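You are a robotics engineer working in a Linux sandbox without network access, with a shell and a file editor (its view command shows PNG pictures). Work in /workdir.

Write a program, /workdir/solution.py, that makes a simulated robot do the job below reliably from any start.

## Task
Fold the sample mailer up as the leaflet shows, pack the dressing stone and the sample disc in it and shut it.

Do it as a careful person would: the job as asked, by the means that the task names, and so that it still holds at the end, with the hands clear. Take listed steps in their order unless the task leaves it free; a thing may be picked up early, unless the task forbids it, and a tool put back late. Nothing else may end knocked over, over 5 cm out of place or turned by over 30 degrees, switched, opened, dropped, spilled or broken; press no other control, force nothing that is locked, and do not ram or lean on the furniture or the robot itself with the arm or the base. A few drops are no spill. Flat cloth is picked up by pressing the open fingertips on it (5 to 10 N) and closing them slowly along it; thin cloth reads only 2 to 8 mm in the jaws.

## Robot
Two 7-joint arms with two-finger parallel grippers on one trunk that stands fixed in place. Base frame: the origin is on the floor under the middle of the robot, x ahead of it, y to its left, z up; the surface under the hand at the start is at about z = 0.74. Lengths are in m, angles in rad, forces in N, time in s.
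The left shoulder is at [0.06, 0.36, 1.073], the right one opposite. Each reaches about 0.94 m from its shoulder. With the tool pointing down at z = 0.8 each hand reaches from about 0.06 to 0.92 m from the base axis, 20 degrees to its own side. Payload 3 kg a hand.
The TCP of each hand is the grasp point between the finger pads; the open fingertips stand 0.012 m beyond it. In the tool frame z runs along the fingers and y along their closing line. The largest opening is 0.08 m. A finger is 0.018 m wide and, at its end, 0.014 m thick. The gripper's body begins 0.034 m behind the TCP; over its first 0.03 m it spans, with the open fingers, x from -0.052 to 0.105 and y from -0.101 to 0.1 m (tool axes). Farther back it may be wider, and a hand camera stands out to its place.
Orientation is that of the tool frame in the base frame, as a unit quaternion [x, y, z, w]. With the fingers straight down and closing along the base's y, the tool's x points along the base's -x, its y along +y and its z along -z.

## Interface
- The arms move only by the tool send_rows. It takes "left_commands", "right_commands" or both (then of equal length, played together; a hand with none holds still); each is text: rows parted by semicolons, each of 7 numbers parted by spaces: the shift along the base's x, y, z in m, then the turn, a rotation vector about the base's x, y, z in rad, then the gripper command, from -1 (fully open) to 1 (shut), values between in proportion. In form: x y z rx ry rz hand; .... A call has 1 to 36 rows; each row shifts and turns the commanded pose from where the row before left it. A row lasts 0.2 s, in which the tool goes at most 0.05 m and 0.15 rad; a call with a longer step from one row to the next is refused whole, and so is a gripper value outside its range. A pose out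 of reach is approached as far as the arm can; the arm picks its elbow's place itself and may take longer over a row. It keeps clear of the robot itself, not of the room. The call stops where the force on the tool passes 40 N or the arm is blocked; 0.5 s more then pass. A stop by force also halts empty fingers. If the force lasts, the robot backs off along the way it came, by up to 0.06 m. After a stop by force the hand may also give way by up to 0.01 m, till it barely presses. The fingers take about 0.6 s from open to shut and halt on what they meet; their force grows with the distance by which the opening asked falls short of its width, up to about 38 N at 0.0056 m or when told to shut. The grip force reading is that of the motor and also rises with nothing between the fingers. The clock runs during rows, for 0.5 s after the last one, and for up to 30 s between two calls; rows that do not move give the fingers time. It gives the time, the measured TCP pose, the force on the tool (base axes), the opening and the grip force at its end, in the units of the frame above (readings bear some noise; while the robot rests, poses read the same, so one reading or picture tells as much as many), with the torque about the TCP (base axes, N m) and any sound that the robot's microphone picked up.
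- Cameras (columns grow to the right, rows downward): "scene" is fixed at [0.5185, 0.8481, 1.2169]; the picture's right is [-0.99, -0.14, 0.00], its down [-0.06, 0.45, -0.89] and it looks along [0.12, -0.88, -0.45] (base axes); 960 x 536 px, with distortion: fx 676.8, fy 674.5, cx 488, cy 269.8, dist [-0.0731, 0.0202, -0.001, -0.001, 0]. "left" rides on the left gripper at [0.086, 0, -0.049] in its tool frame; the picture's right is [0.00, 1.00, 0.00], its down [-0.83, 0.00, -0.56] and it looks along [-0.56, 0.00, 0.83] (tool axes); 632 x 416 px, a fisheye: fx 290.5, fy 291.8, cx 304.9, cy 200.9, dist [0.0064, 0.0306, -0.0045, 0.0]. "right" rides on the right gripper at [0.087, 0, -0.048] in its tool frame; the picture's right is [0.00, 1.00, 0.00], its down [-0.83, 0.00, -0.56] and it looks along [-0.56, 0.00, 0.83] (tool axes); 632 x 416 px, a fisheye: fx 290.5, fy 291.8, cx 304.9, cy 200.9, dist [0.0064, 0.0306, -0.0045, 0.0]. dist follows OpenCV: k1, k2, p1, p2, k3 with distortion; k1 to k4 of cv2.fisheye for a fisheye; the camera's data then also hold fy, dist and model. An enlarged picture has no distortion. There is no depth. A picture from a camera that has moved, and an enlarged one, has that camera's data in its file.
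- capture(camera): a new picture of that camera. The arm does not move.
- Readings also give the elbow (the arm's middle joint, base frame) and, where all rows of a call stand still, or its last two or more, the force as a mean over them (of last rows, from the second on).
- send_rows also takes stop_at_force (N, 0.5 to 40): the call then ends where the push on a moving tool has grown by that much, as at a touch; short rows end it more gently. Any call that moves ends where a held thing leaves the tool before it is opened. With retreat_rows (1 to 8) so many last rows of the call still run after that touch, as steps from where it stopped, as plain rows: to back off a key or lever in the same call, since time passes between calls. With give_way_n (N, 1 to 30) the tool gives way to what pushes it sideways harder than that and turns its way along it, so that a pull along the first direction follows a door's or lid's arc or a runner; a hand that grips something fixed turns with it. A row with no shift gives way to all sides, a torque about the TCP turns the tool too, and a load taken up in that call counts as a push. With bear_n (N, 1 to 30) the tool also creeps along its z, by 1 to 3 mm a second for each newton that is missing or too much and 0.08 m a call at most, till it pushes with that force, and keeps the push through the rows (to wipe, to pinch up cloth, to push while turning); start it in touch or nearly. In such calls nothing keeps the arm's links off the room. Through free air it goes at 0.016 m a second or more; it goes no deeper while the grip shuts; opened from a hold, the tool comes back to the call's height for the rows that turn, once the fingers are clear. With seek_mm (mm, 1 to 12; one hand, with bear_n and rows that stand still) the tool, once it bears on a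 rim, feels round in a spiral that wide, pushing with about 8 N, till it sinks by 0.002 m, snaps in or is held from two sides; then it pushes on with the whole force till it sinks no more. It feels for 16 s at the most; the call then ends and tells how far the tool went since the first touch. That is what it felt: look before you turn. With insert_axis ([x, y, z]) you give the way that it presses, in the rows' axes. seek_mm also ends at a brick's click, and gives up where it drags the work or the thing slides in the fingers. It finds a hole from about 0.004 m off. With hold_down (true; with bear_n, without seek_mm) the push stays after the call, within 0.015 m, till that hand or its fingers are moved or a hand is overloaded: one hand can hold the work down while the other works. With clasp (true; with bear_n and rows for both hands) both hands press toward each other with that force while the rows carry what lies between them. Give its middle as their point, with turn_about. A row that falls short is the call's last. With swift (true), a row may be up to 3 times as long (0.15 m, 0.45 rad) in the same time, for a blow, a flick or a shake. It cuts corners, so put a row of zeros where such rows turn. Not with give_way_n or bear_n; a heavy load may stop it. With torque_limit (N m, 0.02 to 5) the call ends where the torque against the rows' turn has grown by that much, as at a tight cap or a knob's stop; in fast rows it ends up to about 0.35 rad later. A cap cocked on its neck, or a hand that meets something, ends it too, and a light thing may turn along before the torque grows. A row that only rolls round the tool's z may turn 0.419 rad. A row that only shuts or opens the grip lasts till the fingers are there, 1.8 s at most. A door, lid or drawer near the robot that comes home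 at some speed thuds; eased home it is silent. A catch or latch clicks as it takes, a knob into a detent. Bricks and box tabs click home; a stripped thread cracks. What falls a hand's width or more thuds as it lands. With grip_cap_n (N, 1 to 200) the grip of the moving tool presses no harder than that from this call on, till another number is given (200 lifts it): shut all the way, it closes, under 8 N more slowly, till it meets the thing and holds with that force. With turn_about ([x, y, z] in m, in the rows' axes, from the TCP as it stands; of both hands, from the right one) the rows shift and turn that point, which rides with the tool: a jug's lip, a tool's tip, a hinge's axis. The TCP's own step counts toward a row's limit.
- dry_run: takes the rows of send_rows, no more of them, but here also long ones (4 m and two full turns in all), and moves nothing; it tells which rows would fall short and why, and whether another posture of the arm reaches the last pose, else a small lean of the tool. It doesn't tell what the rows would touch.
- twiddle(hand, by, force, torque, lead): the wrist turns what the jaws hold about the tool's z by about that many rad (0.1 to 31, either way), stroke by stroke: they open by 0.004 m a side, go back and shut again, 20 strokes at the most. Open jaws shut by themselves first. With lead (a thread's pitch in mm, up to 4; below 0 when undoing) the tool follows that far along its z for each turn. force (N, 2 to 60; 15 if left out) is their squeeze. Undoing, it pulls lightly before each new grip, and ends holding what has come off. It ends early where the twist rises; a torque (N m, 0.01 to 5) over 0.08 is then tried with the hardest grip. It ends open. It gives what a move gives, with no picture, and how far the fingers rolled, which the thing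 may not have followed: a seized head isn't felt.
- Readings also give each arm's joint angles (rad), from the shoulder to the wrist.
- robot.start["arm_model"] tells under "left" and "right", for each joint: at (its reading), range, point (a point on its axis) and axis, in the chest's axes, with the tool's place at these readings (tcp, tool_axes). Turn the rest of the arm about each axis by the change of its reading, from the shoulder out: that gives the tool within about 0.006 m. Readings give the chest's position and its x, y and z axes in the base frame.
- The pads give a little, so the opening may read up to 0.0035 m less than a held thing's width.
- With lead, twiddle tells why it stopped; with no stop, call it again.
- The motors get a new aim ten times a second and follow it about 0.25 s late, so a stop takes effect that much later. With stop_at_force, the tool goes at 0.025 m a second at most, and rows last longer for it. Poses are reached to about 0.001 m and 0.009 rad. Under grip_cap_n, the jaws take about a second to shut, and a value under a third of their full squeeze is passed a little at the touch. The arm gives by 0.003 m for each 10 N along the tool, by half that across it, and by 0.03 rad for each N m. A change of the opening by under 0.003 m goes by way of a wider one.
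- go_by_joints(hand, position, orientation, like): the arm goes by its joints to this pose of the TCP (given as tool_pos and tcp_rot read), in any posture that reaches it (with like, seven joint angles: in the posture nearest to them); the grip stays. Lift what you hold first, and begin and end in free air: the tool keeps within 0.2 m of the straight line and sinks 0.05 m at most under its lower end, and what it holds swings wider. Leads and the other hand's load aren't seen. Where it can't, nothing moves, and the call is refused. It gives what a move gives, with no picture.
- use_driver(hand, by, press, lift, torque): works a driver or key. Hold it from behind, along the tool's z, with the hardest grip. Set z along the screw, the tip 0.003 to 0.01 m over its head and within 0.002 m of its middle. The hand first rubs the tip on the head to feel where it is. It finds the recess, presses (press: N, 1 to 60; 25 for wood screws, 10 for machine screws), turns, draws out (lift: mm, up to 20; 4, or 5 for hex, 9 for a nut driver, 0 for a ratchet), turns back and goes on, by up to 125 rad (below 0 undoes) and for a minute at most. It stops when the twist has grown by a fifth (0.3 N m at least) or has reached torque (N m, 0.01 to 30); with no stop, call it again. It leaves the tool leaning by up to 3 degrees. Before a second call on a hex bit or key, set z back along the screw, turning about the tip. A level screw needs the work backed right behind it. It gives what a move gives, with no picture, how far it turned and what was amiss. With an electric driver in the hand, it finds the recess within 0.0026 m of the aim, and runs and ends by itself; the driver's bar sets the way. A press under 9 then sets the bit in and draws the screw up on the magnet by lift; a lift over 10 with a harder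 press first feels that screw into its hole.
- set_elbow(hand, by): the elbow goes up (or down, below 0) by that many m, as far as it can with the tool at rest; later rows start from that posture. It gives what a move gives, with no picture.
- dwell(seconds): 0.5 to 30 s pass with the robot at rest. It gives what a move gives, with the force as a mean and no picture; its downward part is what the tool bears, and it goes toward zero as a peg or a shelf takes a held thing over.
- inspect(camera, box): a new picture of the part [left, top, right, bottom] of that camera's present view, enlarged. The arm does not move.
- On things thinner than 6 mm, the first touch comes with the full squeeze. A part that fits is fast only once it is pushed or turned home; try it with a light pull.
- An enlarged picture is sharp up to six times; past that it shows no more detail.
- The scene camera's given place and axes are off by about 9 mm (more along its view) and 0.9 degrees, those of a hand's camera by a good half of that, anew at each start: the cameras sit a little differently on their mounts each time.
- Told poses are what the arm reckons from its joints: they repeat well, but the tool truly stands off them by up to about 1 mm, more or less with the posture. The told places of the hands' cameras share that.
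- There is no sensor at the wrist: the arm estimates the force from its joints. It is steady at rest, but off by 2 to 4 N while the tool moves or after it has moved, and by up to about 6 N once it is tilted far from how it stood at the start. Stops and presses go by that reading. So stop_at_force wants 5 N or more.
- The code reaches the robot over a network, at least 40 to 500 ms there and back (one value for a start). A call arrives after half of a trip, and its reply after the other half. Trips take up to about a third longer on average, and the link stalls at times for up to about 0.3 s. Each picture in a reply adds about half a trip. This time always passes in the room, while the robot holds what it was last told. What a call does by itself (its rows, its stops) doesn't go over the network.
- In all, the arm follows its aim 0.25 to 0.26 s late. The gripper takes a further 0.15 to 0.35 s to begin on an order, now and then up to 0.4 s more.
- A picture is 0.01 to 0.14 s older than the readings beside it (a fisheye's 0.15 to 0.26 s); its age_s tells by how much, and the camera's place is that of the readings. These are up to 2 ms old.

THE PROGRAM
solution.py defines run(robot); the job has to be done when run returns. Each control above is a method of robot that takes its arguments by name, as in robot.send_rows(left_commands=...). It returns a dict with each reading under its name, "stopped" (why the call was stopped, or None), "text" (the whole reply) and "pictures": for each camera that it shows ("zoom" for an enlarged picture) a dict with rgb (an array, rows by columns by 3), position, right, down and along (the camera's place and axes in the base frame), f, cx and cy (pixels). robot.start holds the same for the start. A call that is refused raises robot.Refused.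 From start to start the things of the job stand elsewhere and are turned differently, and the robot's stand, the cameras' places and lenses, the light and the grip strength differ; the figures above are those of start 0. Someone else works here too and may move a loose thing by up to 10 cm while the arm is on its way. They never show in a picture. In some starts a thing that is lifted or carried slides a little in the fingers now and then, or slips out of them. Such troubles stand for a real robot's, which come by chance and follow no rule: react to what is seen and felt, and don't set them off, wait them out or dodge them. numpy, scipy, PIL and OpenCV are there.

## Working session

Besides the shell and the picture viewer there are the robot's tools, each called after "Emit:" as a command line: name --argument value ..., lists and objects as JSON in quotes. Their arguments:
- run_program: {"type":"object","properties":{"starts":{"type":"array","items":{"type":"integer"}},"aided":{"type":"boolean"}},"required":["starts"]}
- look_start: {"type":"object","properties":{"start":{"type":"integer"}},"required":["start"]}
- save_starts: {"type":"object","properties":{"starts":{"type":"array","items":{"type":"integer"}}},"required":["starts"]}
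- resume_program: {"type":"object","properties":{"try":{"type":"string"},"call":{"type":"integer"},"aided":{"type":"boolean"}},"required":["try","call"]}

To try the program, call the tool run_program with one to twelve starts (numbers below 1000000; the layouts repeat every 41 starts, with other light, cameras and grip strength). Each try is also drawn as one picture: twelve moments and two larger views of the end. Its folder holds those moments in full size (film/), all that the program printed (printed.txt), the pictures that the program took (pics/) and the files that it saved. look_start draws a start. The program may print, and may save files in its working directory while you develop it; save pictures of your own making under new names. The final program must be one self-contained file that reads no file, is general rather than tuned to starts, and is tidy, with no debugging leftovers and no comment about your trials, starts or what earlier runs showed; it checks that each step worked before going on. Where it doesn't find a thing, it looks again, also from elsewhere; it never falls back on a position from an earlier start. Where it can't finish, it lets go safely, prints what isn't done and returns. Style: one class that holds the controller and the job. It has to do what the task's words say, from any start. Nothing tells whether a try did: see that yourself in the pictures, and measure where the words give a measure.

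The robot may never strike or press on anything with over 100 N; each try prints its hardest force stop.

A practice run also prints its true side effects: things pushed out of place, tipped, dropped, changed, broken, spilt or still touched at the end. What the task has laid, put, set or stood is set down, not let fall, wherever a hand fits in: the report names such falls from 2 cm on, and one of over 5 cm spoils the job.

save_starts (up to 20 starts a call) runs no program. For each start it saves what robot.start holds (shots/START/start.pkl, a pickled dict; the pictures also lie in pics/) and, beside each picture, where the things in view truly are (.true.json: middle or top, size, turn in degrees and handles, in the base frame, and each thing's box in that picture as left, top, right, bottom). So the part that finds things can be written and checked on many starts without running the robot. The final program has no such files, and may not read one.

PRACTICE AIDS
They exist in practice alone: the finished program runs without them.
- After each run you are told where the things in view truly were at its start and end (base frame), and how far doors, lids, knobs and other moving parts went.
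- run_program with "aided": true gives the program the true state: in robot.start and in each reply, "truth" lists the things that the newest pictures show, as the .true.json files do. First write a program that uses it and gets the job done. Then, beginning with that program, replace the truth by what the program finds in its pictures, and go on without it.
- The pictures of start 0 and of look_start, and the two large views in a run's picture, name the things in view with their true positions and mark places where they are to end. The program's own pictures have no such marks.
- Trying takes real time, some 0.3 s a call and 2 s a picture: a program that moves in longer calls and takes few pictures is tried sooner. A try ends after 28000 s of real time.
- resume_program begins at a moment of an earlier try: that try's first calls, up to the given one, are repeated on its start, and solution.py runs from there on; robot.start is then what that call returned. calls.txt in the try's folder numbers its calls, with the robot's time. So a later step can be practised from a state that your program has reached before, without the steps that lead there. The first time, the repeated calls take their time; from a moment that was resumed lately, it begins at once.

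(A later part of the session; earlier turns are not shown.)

```bash
cd /workdir && cmp solution.py dev/solution_090.py && echo same && wc -l solution.py && ls -la m.jpg m2.jpg && ls
```

```text
same
1348 solution.py
-rw-r--r-- 1 agent agent 386068 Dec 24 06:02 m.jpg
-rw-r--r-- 1 agent agent 426538 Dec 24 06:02 m2.jpg
__pycache__
dev
dump.py
final.sh
geo.py
last.sh
lg.sh
m.jpg
m2.jpg
mk.sh
mont.py
pics
runs
seg.sh
shots
show.sh
solution.py
src
start0
sum.sh
```

View /workdir/m.jpg

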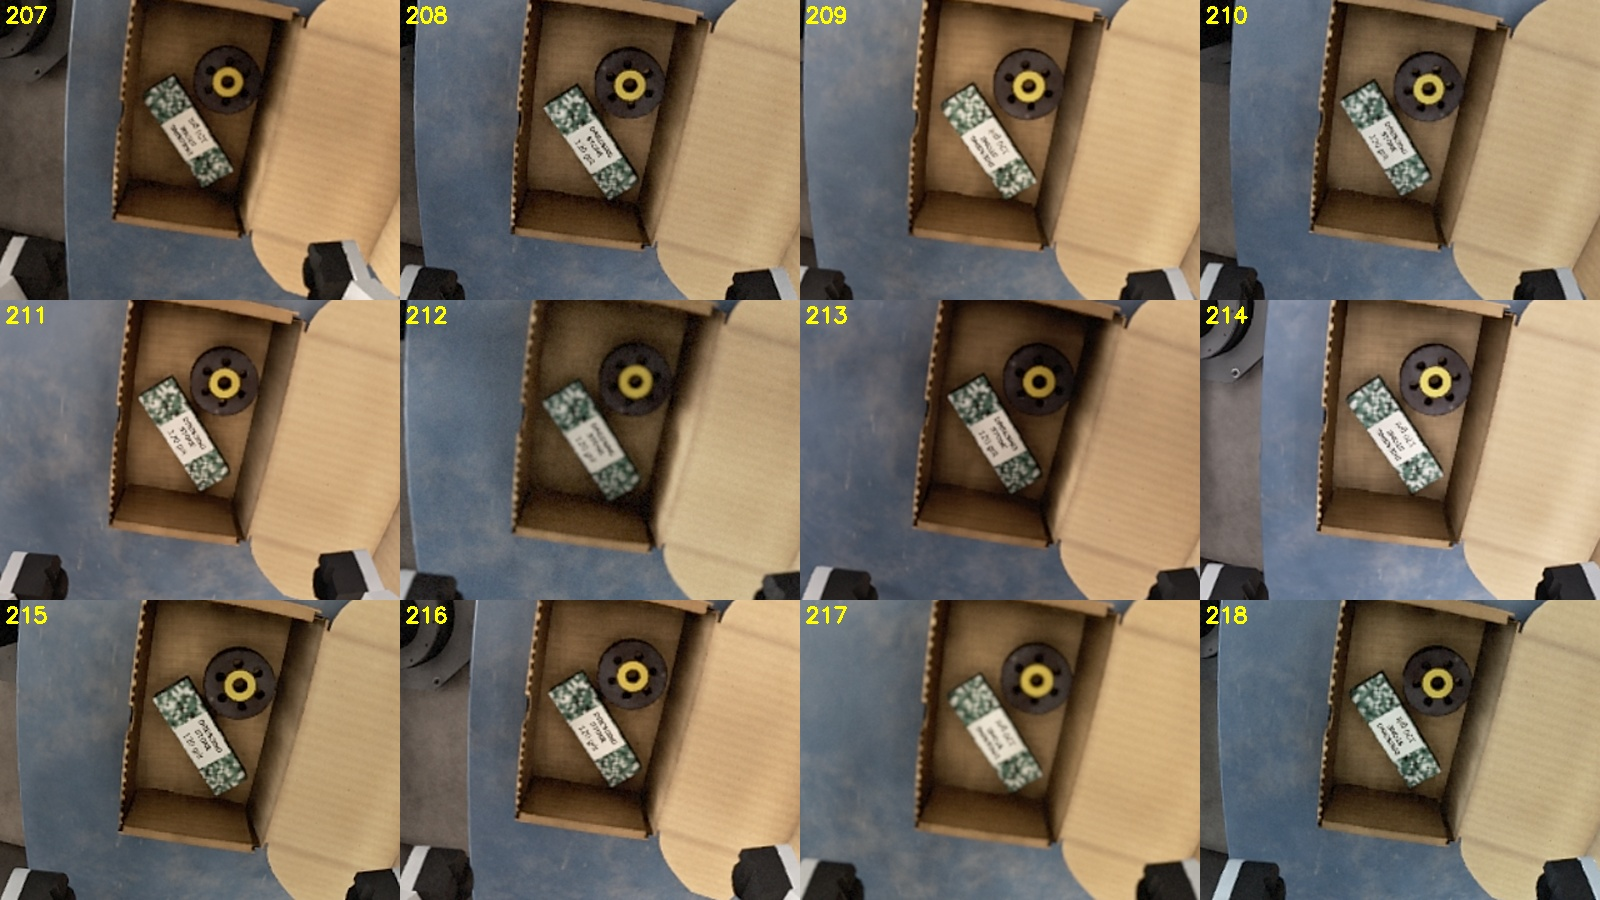

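View /workdir/m2.jpg

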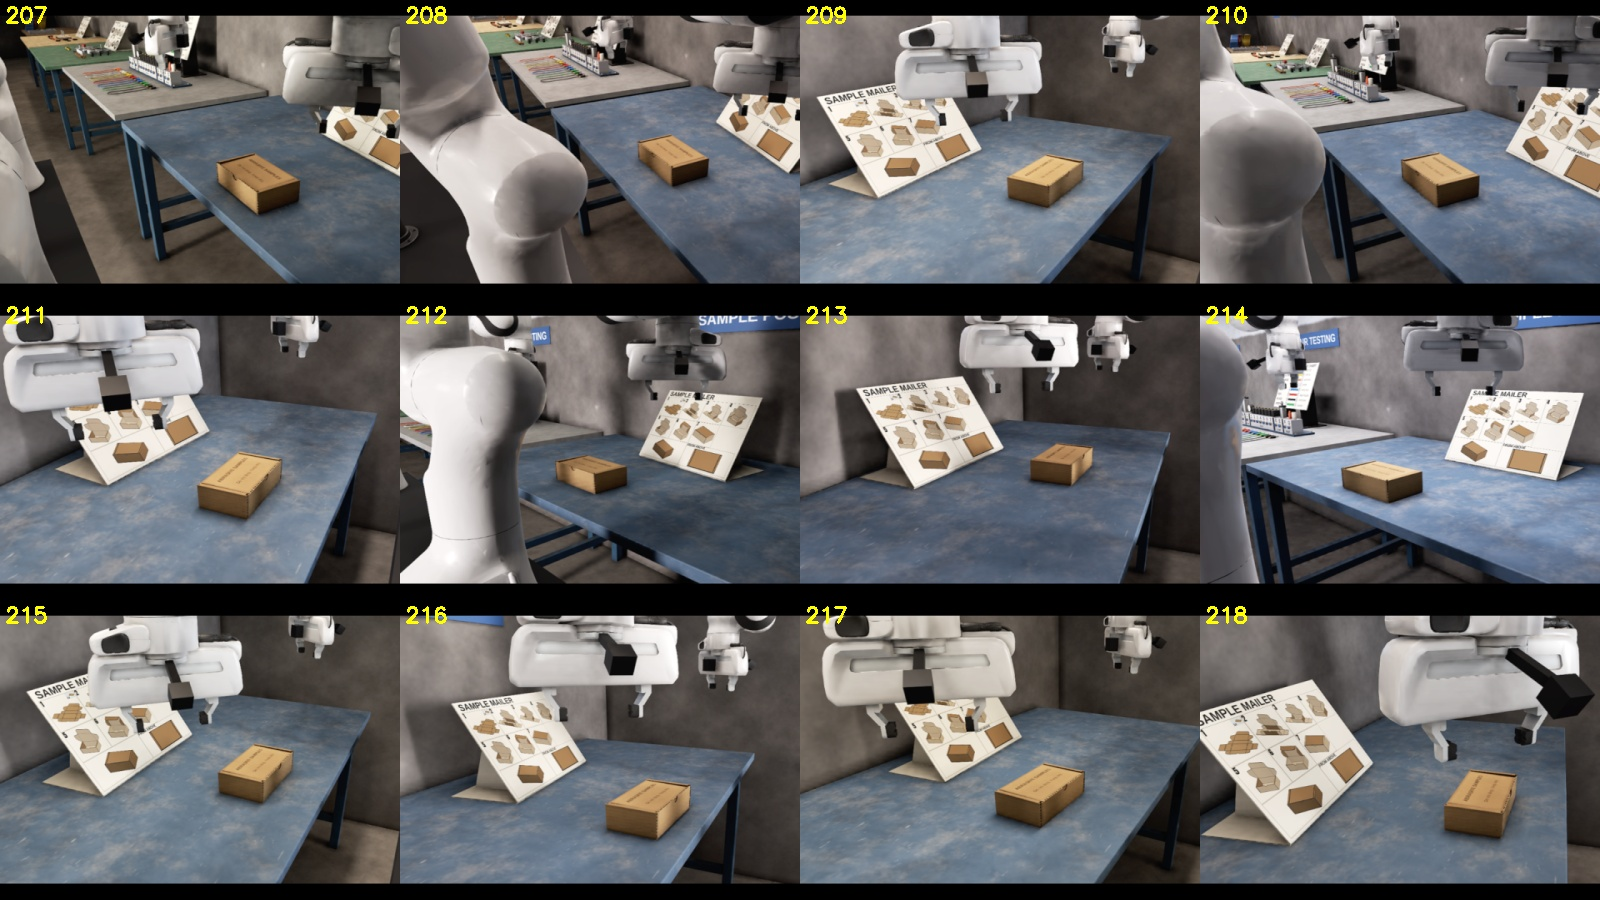

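```bash
cd /workdir && ls runs | tail -15; cat sum.sh; for d in runs/090*; do echo "== $d"; ls $d | head -20; done | head -40
```

```text
088_start205
088_start206
089_start204
090_start207
090_start208
090_start209
090_start210
090_start211
090_start212
090_start213
090_start214
090_start215
090_start216
090_start217
090_start218
#!/bin/bash
# summary of newest (or given) run
cd /workdir; date +%T; n=${1:-$(ls -d runs/* | tail -1 | cut -c6-8)}
for d in runs/${n}_*; do echo "== $d steps: $(grep STEP $d/log.txt | cut -c6-7 | uniq -c | awk '{if($1>1)printf "%sx%s ",$2,$1; l=$2} END{print "last " l}') unw $(grep -c JOINTS $d/log.txt)"; grep -E "PRINT|TEXT|OFF|LOWELB|REFUSED|Error:" $d/log.txt | grep -v "heard: click\|roll_side.*OFF\|PRINT Setback: stopped" | sed -E 's/ d=\[.*(TEXT|OFF)/ \1/; s/\(the readings.*//; s/, approached as far as the arm can//' | cut -c1-200 | head -8; done
== runs/090_start207
calls.txt
film
film.png
pics
printed.txt
solution.py
== runs/090_start208
calls.txt
film
film.png
pics
printed.txt
solution.py
== runs/090_start209
calls.txt
film
film.png
pics
printed.txt
solution.py
== runs/090_start210
calls.txt
film
film.png
pics
printed.txt
solution.py
== runs/090_start211
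calls.txt
film
film.png
pics
printed.txt
solution.py
== runs/090_start212
calls.txt
film
film.png
pics
```

```bash
cd /workdir && sed -n 1,460p solution.py
```

```text
"""Folds the sample mailer, packs the dressing stone and the sample disc, and shuts it.

Lengths are in mm and angles in degrees; heights count from the table.
The mailer frame has its origin under the middle of the floor panel, u along its long side
and v toward the lid. A hand pose is [x, y, z, heading, lean x, lean y, opening]: the TCP, the
side that the hand camera is on, and how far the wrist leans over toward x and y.
"""
import contextlib
import itertools
import re
from functools import partial

import cv2
import numpy as np
from scipy.optimize import least_squares
from scipy.spatial.transform import Rotation

RAD = np.pi / 180
X, Y, Z = np.eye(3)
TABLE = 740.0
HANDS = ("left", "right")
OUTWARD = {"left": 1, "right": -1}
OTHER = {"left": "right", "right": "left"}
SHOULDER = {"left": np.array((60, 360, 333)), "right": np.array((60, -360, 333))}
ARM_LENGTH = 705.0
ITEM_HAND = {"stone": "right", "disc": "left"}
ITEM_HEIGHT = 17.0
OPEN = 80.0
TIP = 12.0
PAD = 13.5
PAD_CORNERS = np.array([(x, y, z) for x, z in ((-8, 7), (8, 7), (-9, 6), (9, 6), (-9, -11), (9, -11))
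                        for y in (-PAD / 2, PAD / 2)])
HAND_PARTS = (((-10, 10), (-25, 25), (-34, 6)), ((-35, 31), (-100, 100), (-100, -34)),
              ((-55, 45), (-45, 45), (-300, -100)), ((30, 110), (-20, 20), (-110, -50)))


class Setback(Exception):
    """A step of the job did not go as planned."""


def vec(*values):
    return np.array(values, float)


def cos(angle):
    return np.cos(angle * RAD)


def sin(angle):
    return np.sin(angle * RAD)


def wrap(angle, middle=0.0, span=360.0):
    return (angle - middle + span / 2) % span - span / 2 + middle


def turn(axis, angle):
    return cv2.Rodrigues(np.asarray(axis, float) * (angle * RAD))[0]


def tool_axes(heading, lean_x, lean_y):
    upright = vec((cos(heading), sin(heading), 0), (sin(heading), -cos(heading), 0), (0, 0, -1))
    return turn((-lean_y, lean_x, 0), 1) @ upright


def tool_angles(axes):
    up = -axes[:, 2]
    side = np.hypot(up[0], up[1]) + 1e-12
    lean_x, lean_y = up[:2] / side * np.arctan2(side, up[2]) / RAD
    camera = turn((lean_y, -lean_x, 0), 1) @ axes[:, 0]
    return np.arctan2(camera[1], camera[0]) / RAD, lean_x, lean_y


def blend(table, key):
    """The row of a table that lies at this value of its first column, without that column."""
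    table = np.array(table, float)
    return np.array([np.interp(key, table[:, 0], column) for column in table.T[1:]])


def steps(first, last, size):
    return np.linspace(first, last, int(np.ceil(abs(last - first) / size)) + 1)


def raised(pose, height):
    return pose + vec(0, 0, height, 0, 0, 0, 0)


def within_reach(hand, pose):
    """The pose, drawn in toward the hand's shoulder if the arm is too short for it."""
    up = -tool_axes(*pose[3:6])[:, 2]
    flange = pose[:3] + 207 * up - SHOULDER[hand]
    across = flange - up * (flange @ up)
    *wrist, height = flange - 88 * across / np.linalg.norm(across)
    excess = max(1 - np.sqrt(ARM_LENGTH ** 2 - height ** 2) / np.linalg.norm(wrist), 0)
    return pose - excess * vec(*wrist, 0, 0, 0, 0, 0)


def span(panel, first, last):
    """The states that a panel may be in."""
    return [{panel: angle} for angle in steps(first, last, 4)]


def cut_panels():
    """name -> (parent, a point of the crease, the crease's axis, outline) of the flat blank."""
    panels = {}

    def add(name, parent, crease, outward, outline):
        corners = cv2.convexHull(np.float32(outline))[:, 0]
        rim = np.vstack([np.linspace(a, b, int(np.linalg.norm(b - a) / 6) + 1, endpoint=False)
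                         for a, b in zip(corners, np.roll(corners, -1, 0))])
        panels[name] = (parent, vec(*crease, 1.5), np.cross(vec(*outward, 0), Z), np.c_[rim, np.full(len(rim), 1.5)])

    def both(half):
        return half + [(-u, v) for u, v in half]

    add("floor", None, (0, 54), (0, -1), both([(93.3, -54), (93.3, 54)]))
    add("front", "floor", (0, -54), (0, -1), both([(90, -114.4), (90, -54)]))
    add("back", "floor", (0, 54), (0, 1), both([(90, 54), (90, 115)]))
    add("lid", "back", (0, 115), (0, 1), both([(82, 115), (82, 219.6)]))
    add("tuck", "lid", (0, 219.6), (0, 1),
        both([(79.5, 219.6), (79.5, 254), (77, 264), (69.5, 271.5), (59.5, 274)]))
    ear = ((0, 2.5), (49.3, 6.5), (49.3, 43), (24, 57), (0, 58.5))
    wing = ((0, 3.5), (9, 4.5), (19, 9), (28, 16), (38, 26), (46, 36), (53, 47), (53, 82), (3, 99), (0, 99))
    for side, s in (("right ", 1), ("left ", -1)):
        for wall, f in (("front", -1), ("back", 1)):
            add(side + wall + " ear", wall, (s * 90, f * 84.5), (s, 0),
                [(s * (90 + out), f * (54 + up)) for out, up in ear])
        for name, parent, rim in (("outer", "floor", ((93.3, 55), (154.3, 55))),
                                  ("top", side + "outer", ((154.3, 51), (161.1, 51))),
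                                  ("inner", side + "top", ((161.1, 51), (219.3, 48)))):
            add(side + name, parent, (s * rim[0][0], 0), (s, 0),
                [(s * u, f * v) for u, v in rim for f in (1, -1)])
        add(side + "wing", "lid", (s * 82, 166.3), (s, 0), [(s * (82 + out), 115 + up) for out, up in wing])
    return panels


PANELS = cut_panels()
RIM_ENDS = np.cumsum([len(panel[3]) for panel in PANELS.values()])
RIM_OF = dict(zip(PANELS, np.split(np.arange(RIM_ENDS[-1]), RIM_ENDS[:-1])))
RIM_NEXT = np.concatenate([np.roll(indices, -1) for indices in RIM_OF.values()])
BACK = span("back", 30, 98)
LID_OPEN = [{"lid": angle, "tuck": bend} for angle in range(-80, 65, 8) for bend in (0, 30, 52, 64)]
LID_AJAR = [{"lid": 90 - gape, "tuck": 90 + gape / 3} for gape in range(0, 28, 2)]
TIPPED = [{"floor": tilt, "back": angle} for angle in range(0, 100, 3) for tilt in (0, angle) if tilt < 55]


def fold(angles):
    """name -> (rotation, shift) that takes a panel from the flat blank to its folded place."""
    placed = {None: (np.eye(3), np.zeros(3))}
    for name, (parent, crease, axis, _) in PANELS.items():
        rotation, shift = placed[parent]
        bend = turn(axis, angles.get(name, 0.0))
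        placed[name] = (rotation @ bend, shift + rotation @ (crease - bend @ crease))
    del placed[None]
    return placed


def rims(mailer):
    """Points round all panels, and the panels' normals there, in the base frame."""
    placed, to_base = fold(mailer), turn(Z, mailer["yaw"])
    points = np.vstack([PANELS[name][3] @ rotation.T + shift for name, (rotation, shift) in placed.items()])
    normals = np.repeat([rotation[:, 2] for rotation, _ in placed.values()], np.diff(RIM_ENDS, prepend=0), 0)
    return points @ to_base.T + (mailer["x"], mailer["y"], 0), normals @ to_base.T


def in_corner(corner, stage, slack, height):
    """The pose with the shut fingertips in an inner corner of the flat blank, when that lies at (x, y, yaw)."""
    (u, v, way_u, way_v), (x, y, yaw) = corner, stage
    stand_off = vec(7 * abs(cos(yaw)) + PAD * abs(sin(yaw)), 7 * abs(sin(yaw)) + PAD * abs(cos(yaw))) + slack
    spot = turn(Z, yaw) @ (u + way_u * stand_off[0], v + way_v * stand_off[1], height + TIP)
    return vec(*(spot + (x, y, 0)), 180, 0, 0, 0)


def project(view, points, mount=None):
    """The pixels at which points appear. The mount is how far the camera sits off its told place."""
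    mount = view["mount"] if mount is None else mount
    x, y, z = np.moveaxis(((points - view["place"]) @ view["axes"] - mount[:3]) @ turn(mount[3:], 1), -1, 0)
    side = np.hypot(x, y) + 1e-9
    angle = np.minimum(np.arctan2(side, z), 1.9)
    scale = angle * np.polyval([*view["dist"][::-1], 1], angle ** 2) / side
    return np.stack([view["f"] * x * scale + view["cx"], view["fy"] * y * scale + view["cy"]], -1)


def sample(image, pixels):
    return cv2.remap(image, np.float32(pixels), None, cv2.INTER_LINEAR)


def shades(rgb):
    """Lightness, warmth (red over blue) and greenness, all as logarithms."""
    red, green, blue = np.moveaxis(np.log(np.float32(rgb) + 10), -1, 0)
    return np.dstack([(red + green + blue) / 3, red - blue, green - (red + blue) / 2])


def level_grid(low, high, size, height):
    x, y = np.meshgrid(np.arange(low[0], high[0], size), np.arange(low[1], high[1], size), indexing="ij")
    return np.dstack([x, y, np.full(x.shape, height)])


CELL = 5
MAP = level_grid((200, -750), (1050, 750), CELL, 0)
FINGER_ROW = 265


def covered(view, points):
    """The pixels that the mailer covers."""
    mask = np.zeros(view["card"].shape, np.uint8)
    for panel in np.split(np.int32(project(view, points) * 8), RIM_ENDS[:-1]):
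        cv2.fillPoly(mask, [panel], 1, shift=3)
    return mask


def overlap(views, mailer):
    """Grows with the card, and falls with the table, that is seen where this mailer would be."""
    points = rims(mailer)[0]
    return sum(view["card"][covered(view, points).view(bool)].sum() for view in views)


def climb(views, mailer, strides, rounds=3):
    """Changes the named measures of the mailer, in ever shorter strides, while its overlap grows."""
    best = overlap(views, mailer)
    for scale in 0.5 ** np.arange(rounds):
        before = -np.inf
        while best > before:
            before = best
            for name, sign in itertools.product(strides, (1, -1)):
                other = {**mailer, name: mailer[name] + sign * scale * strides[name]}
                score = overlap(views, other)
                if score > best + 10:
                    mailer, best = other, score
    return mailer


def find_edges(view, mailer, reach):
    """Pairs points of the mailer's silhouette with the nearest border between card and table."""
    points, normals = rims(mailer)
    pixels, mask = project(view, points), covered(view, points) * np.float32(1)
    across = (pixels[RIM_NEXT] - pixels) @ ((0, 1), (-1, 0))
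    across /= np.linalg.norm(across, axis=1, keepdims=True) + 1e-9
    thickness = np.abs(((project(view, points + 1.5 * normals) - pixels) * across).sum(1))
    index, outward = np.tile(np.arange(len(points)), 2), np.r_[across, -across]
    middle = (pixels + pixels[RIM_NEXT])[index] / 2

    def along(image, offsets):
        return sample(image, middle[:, None] + (thickness[index, None] + offsets)[..., None] * outward[:, None])

    offsets = np.arange(-reach, reach + 0.1, 0.25)
    drop = along(view["tint"], offsets - 1) - along(view["tint"], offsets + 1)
    border = (along(view["card"], offsets - 2.5) > 0.5) & (along(view["card"], offsets + 3.5) < -0.6)
    best = np.argmax(drop * border * (1 - 0.4 * (offsets / reach) ** 2), 1)
    free = along(mask, vec(2.5, 4, 6)).max(1) < 0.5
    good = free & border[np.arange(len(best)), best] & (np.abs(offsets[best]) < reach)
    return index[good], outward[good], ((middle * outward).sum(1) + offsets[best])[good]


def refine(views, mailer, doubts, mounts=(), reaches=(8, 4)):
    """Fits the named measures of the mailer, and any camera mounts given, to the edges in the pictures.

    Returns the mailer, and for each picture the number of edge points that agree with it.
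    """
    names, prior = list(doubts), vec(*(mailer[name] for name in doubts), *np.zeros(6 * len(mounts)))
    spread = vec(*doubts.values(), *(6, 6, 6, 0.7, 0.7, 0.7) * len(mounts))

    def misses(values):
        points = rims({**mailer, **dict(zip(names, values))})[0]
        points = (points + points[RIM_NEXT]) / 2
        moved = {id(mount): part for mount, part in zip(mounts, values[len(names):].reshape(-1, 6))}
        return [(project(view, points[index], moved.get(id(view["mount"]))) * outward).sum(1) - found
                for view, (index, outward, found) in zip(views, edges)]

    values = prior
    for reach in reaches:
        edges = [find_edges(view, mailer, reach) for view in views]
        values = least_squares(lambda v: np.concatenate([*misses(v), (v - prior) / spread]), values,
                               loss="cauchy", f_scale=reach / 5, x_scale=spread, max_nfev=12).x
        mailer = {**mailer, **dict(zip(names, values))}
        for mount, part in zip(mounts, values[len(names):].reshape(-1, 6)):
            mount[:] = part
    return mailer, [int((np.abs(miss) < 1.5).sum()) for miss in misses(values)]


def item_traits(lightness, greenness, greyness, size):
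    """What tells the items from table and card, with broad shadows taken out."""
    detail = lightness - cv2.GaussianBlur(lightness, (0, 0), 14 / size)
    return np.float32(np.dstack([1.3 * detail, 6 * greenness, 0.7 * greyness]))


def item_pattern(name, yaw, size):
    """The traits of an item seen from above, and the part of that pattern that counts."""
    half = {"stone": 62, "disc": 40}[name]
    grid = level_grid((-half, -half), (half + 1, half + 1), size, 0) @ turn(Z, yaw)
    along, across, _ = np.abs(np.moveaxis(grid, -1, 0))
    if name == "stone":
        body, label = [np.clip(np.minimum(length - along, 16 - across) / size + 0.5, 0, 1) for length in (50, 22)]
        traits, mask = (0.8 * label + 0.1 * body, (body - label) / 7, body), (along < 59) & (across < 25)
    else:
        radius = np.hypot(along, across)
        body, ring = np.float32(radius < 28), np.float32((radius > 5.5) & (radius < 11.5))
        traits, mask = (1.1 * ring - 0.8 * body, ring / 5, body - ring), radius < 27
    return item_traits(*(cv2.GaussianBlur(trait, (0, 0), 2 / size) for trait in traits), size), np.uint8(mask)


def match_item(view, name, low, high, size, height, yaws):
    """How well, where and at what yaw an item fits best in this part of a level plane."""
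    grid = level_grid(low, high, size, height)
    rgb = cv2.GaussianBlur(sample(np.float32(view["rgb"]), project(view, grid)), (0, 0), 2 / size)
    lightness, warmth, greenness = np.moveaxis(shades(rgb) - (0, view["table"], 0), -1, 0)
    image = item_traits(lightness, greenness - 0.22 * np.maximum(warmth - 0.4, 0),
                        np.interp(warmth, (0.12, 0.3, 0.55, 0.75), (0, 1, 1, 0)), size)
    image += np.random.default_rng(0).normal(0, 0.05, image.shape).astype(np.float32)
    found = []
    for yaw in yaws:
        pattern, mask = item_pattern(name, yaw, size)
        _, score, _, (column, row) = cv2.minMaxLoc(cv2.matchTemplate(image, pattern, cv2.TM_CCOEFF_NORMED, mask=mask))
        found.append((score, *grid[row + len(pattern) // 2, column + len(pattern) // 2, :2], yaw))
    return max(found)


def read_picture(picture, mount, table=None):
    """Adds the camera's pose to a picture, and for each pixel whether it shows card (1) or table (-1)."""
    view = dict(picture, mount=mount, place=1000 * vec(*picture["position"]) - TABLE * Z,
                axes=vec(picture["right"], picture["down"], picture["along"]).T)
    rgb = cv2.GaussianBlur(np.float32(picture["rgb"]), (0, 0), 0.8)
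    lightness, warmth, _ = np.moveaxis(shades(rgb), -1, 0)
    view["table"] = np.percentile(warmth, 18) if table is None else table
    warmth = warmth - view["table"]
    glare = np.interp(np.average(lightness, weights=(warmth < 0.1) + 1e-6), (4.65, 4.9), (0, 0.17))
    warmth += glare * np.interp(lightness, (5, 5.25), (0, 1)) * (warmth > 0.45)
    view["card"] = np.float32(np.interp(warmth, (0.22, 0.36, 0.55, 0.7), (-1, -0.2, -0.2, 1))
                              * np.clip(2 * (lightness - 2.6), 0, 1))
    view["light"] = np.ascontiguousarray(lightness)
    view["tint"] = rgb[..., 0] - rgb[..., 2] * np.float32(np.exp(view["table"] + 0.1))
    return view


def allow_for_hand(view, pose):
    """Keeps the pixels that a hand in this pose covers from counting as table."""
    mask = np.zeros(view["card"].shape, np.uint8)
    for part in HAND_PARTS:
        corners = vec(*itertools.product(*part)) @ tool_axes(*pose[3:6]).T + pose[:3]
        cv2.fillConvexPoly(mask, cv2.convexHull(np.int32(project(view, corners))), 1)
    view["card"][(mask > 0) & (view["card"] < -0.2)] = -0.2


def misfit(views, mailer):
    """The share of this mailer's silhouette in which the pictures show the table."""
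    inside = np.concatenate([view["card"][covered(view, rims(mailer)[0]).view(bool)] for view in views])
    return ((inside < -0.6).sum() + 200) / ((np.abs(inside) > 0.6).sum() + 200)


def fit_mailer(views, mailer, choices):
    """The state of the mailer that suits the pictures best, near the given one.

    Each choice lists the states that some panels may be in, or names a small panel that may be at any angle.
    """
    listed = [choice for choice in choices if isinstance(choice, list)]
    for stride in (8, 2):
        for states in listed:
            mailer = max(({**mailer, **state} for state in states), key=lambda state: overlap(views, state))
        mailer = climb(views, mailer, {"x": stride, "y": stride, "yaw": stride / 2}, 2)
    panels = {"front", "back", "lid", "tuck", *(name for states in listed for name in states[0])}
    mailer = refine(views, mailer, {"x": 5, "y": 5, "yaw": 2, **dict.fromkeys(sorted(panels), 1.5)})[0]
    for panel in (choice for choice in choices if isinstance(choice, str)):
        mailer[panel] = max(range(-20, 125, 3), key=lambda angle: rim_contrast(views, {**mailer, panel: angle}, panel))
    return mailer


def rim_contrast(views, mailer, panel):
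    """How plainly the pictures show edges round a panel, even against other card."""
    points, total = rims(mailer)[0][RIM_OF[panel]], 0
    for view in views:
        pixels = project(view, points)
        along = np.roll(pixels, -1, 0) - pixels
        across = along @ ((0, 1), (-1, 0)) / (np.linalg.norm(along, axis=1, keepdims=True) + 1e-9)
        comb = pixels[:, None] + np.arange(-2, 3)[:, None] * across[:, None]
        profile = sum(sample(view["light"], comb + part * along[:, None]) for part in (0.1, 0.37, 0.63, 0.9)) / 4
        total += np.tanh(np.ptp(profile, axis=1) / 0.15).mean()
    return total / len(views)


def find_mailer(views, mailer):
    """Searches the whole table for a mailer that is folded like the given one."""
    card = sum(sample(view["card"], project(view, MAP)) for view in views)
    middle = MAP[np.unravel_index(cv2.GaussianBlur(card, (0, 0), 14).argmax(), card.shape)]
    guesses = []
    for yaw in range(0, 360, 30):
        x, y, _ = middle - rims({**mailer, "x": 0, "y": 0, "yaw": yaw})[0].mean(0)
        guesses.append(climb(views, {**mailer, "x": x, "y": y, "yaw": yaw}, {"x": 20, "y": 20, "yaw": 8}, 1))
    return climb(views, max(guesses, key=lambda guess: overlap(views, guess)), {"x": 8, "y": 8, "yaw": 4})


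def table_room(views, mailer):
    """For each cell of the map, how far it is from the table's edge and from things that stand on the table."""
    bare = np.uint8(sum(sample(view["card"][:FINGER_ROW], project(view, MAP)) < -0.6 for view in views) > 0)
    bare = cv2.morphologyEx(cv2.medianBlur(bare, 5), cv2.MORPH_OPEN, np.ones((9, 9)))
    table = cv2.fillConvexPoly(np.zeros_like(bare), cv2.convexHull(cv2.findNonZero(bare)), 1)
    for panel in np.split(np.int32((rims(mailer)[0] - MAP[0, 0])[:, 1::-1] / CELL), RIM_ENDS[:-1]):
        cv2.fillPoly(bare, [panel], 1)
    bare = table * cv2.morphologyEx(bare, cv2.MORPH_CLOSE, np.ones((19, 19)))
    return CELL * cv2.distanceTransform(np.pad(bare, 1), cv2.DIST_L2, 5)[1:-1, 1:-1]


class MailerJob:
    """The controller of both arms and the job that they do."""

    def __init__(self, robot):
        self.robot = robot
        self.reading = robot.start
        self.aim = {hand: self.measured(hand) for hand in HANDS}
        self.clicks = 0
        self.latched = set()
        self.mounts = {hand: np.zeros(6) for hand in HANDS}
        self.table_warmth = {}
        self.mailer = dict.fromkeys((*PANELS, "x", "y", "yaw"), 0.0)
        self.items = {}
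        self.room = None
        self.bench = None
        self.side = 1
        self.holds = {}
        self.carried = None
        self.retries = 0

    # ------------------------------------------------------------------ moving

    def note(self, reading):
        self.reading = reading
        self.clicks += reading["text"].count("click")

    def measured(self, hand):
        heading, lean_x, lean_y = tool_angles(Rotation.from_quat(self.reading[hand + "_tcp_rot"]).as_matrix())
        place = 1000 * np.array(self.reading[hand + "_tool_pos"]) - TABLE * Z
        return vec(*place, wrap(heading, 90 * OUTWARD[hand]), lean_x, lean_y, 1000 * self.reading[hand + "_width"])

    def give(self, hand):
        """How far something keeps the hand from its aim."""
        return (self.measured(hand) - self.aim[hand])[:3]

    def rows_through(self, hand, poses, step):
        """One pose for each row on the way through these poses, at most step apart."""
        rows, last = [], self.aim[hand]
        for pose in np.array(poses, float).reshape(-1, 7):
            pose[3] = wrap(pose[3], 90 * OUTWARD[hand])
            change = pose - last
            swing = np.hypot(1.1 * change[3], 1.3 * np.hypot(*change[4:6]))
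            count = max(1, int(np.ceil(max(np.linalg.norm(change[:3]) / step, swing / 7.5) - 1e-6)))
            rows += [np.r_[row[:6], pose[6]] for row in np.linspace(last, pose, count + 1)[1:]]
            last = pose
        return rows

    def send(self, rows):
        """Plays rows of poses in one call. Tells what went wrong, if anything."""
        commands, aims = {}, {hand: [self.aim[hand]] for hand in HANDS}
        for hand, poses in rows.items():
            lines = []
            for pose in poses:
                last = aims[hand][-1]
                shift = np.round((pose - last)[:3], 1)
                swing = Rotation.from_matrix(tool_axes(*pose[3:6]) @ tool_axes(*last[3:6]).T).as_rotvec()
                lines.append(" ".join("%.6f" % n for n in (*shift / 1000, *swing, max(1 - 2 * pose[6] / OPEN, -1))))
                aims[hand].append(np.r_[last[:3] + shift, pose[3:]])
            commands[hand + "_commands"] = "; ".join(lines)
```

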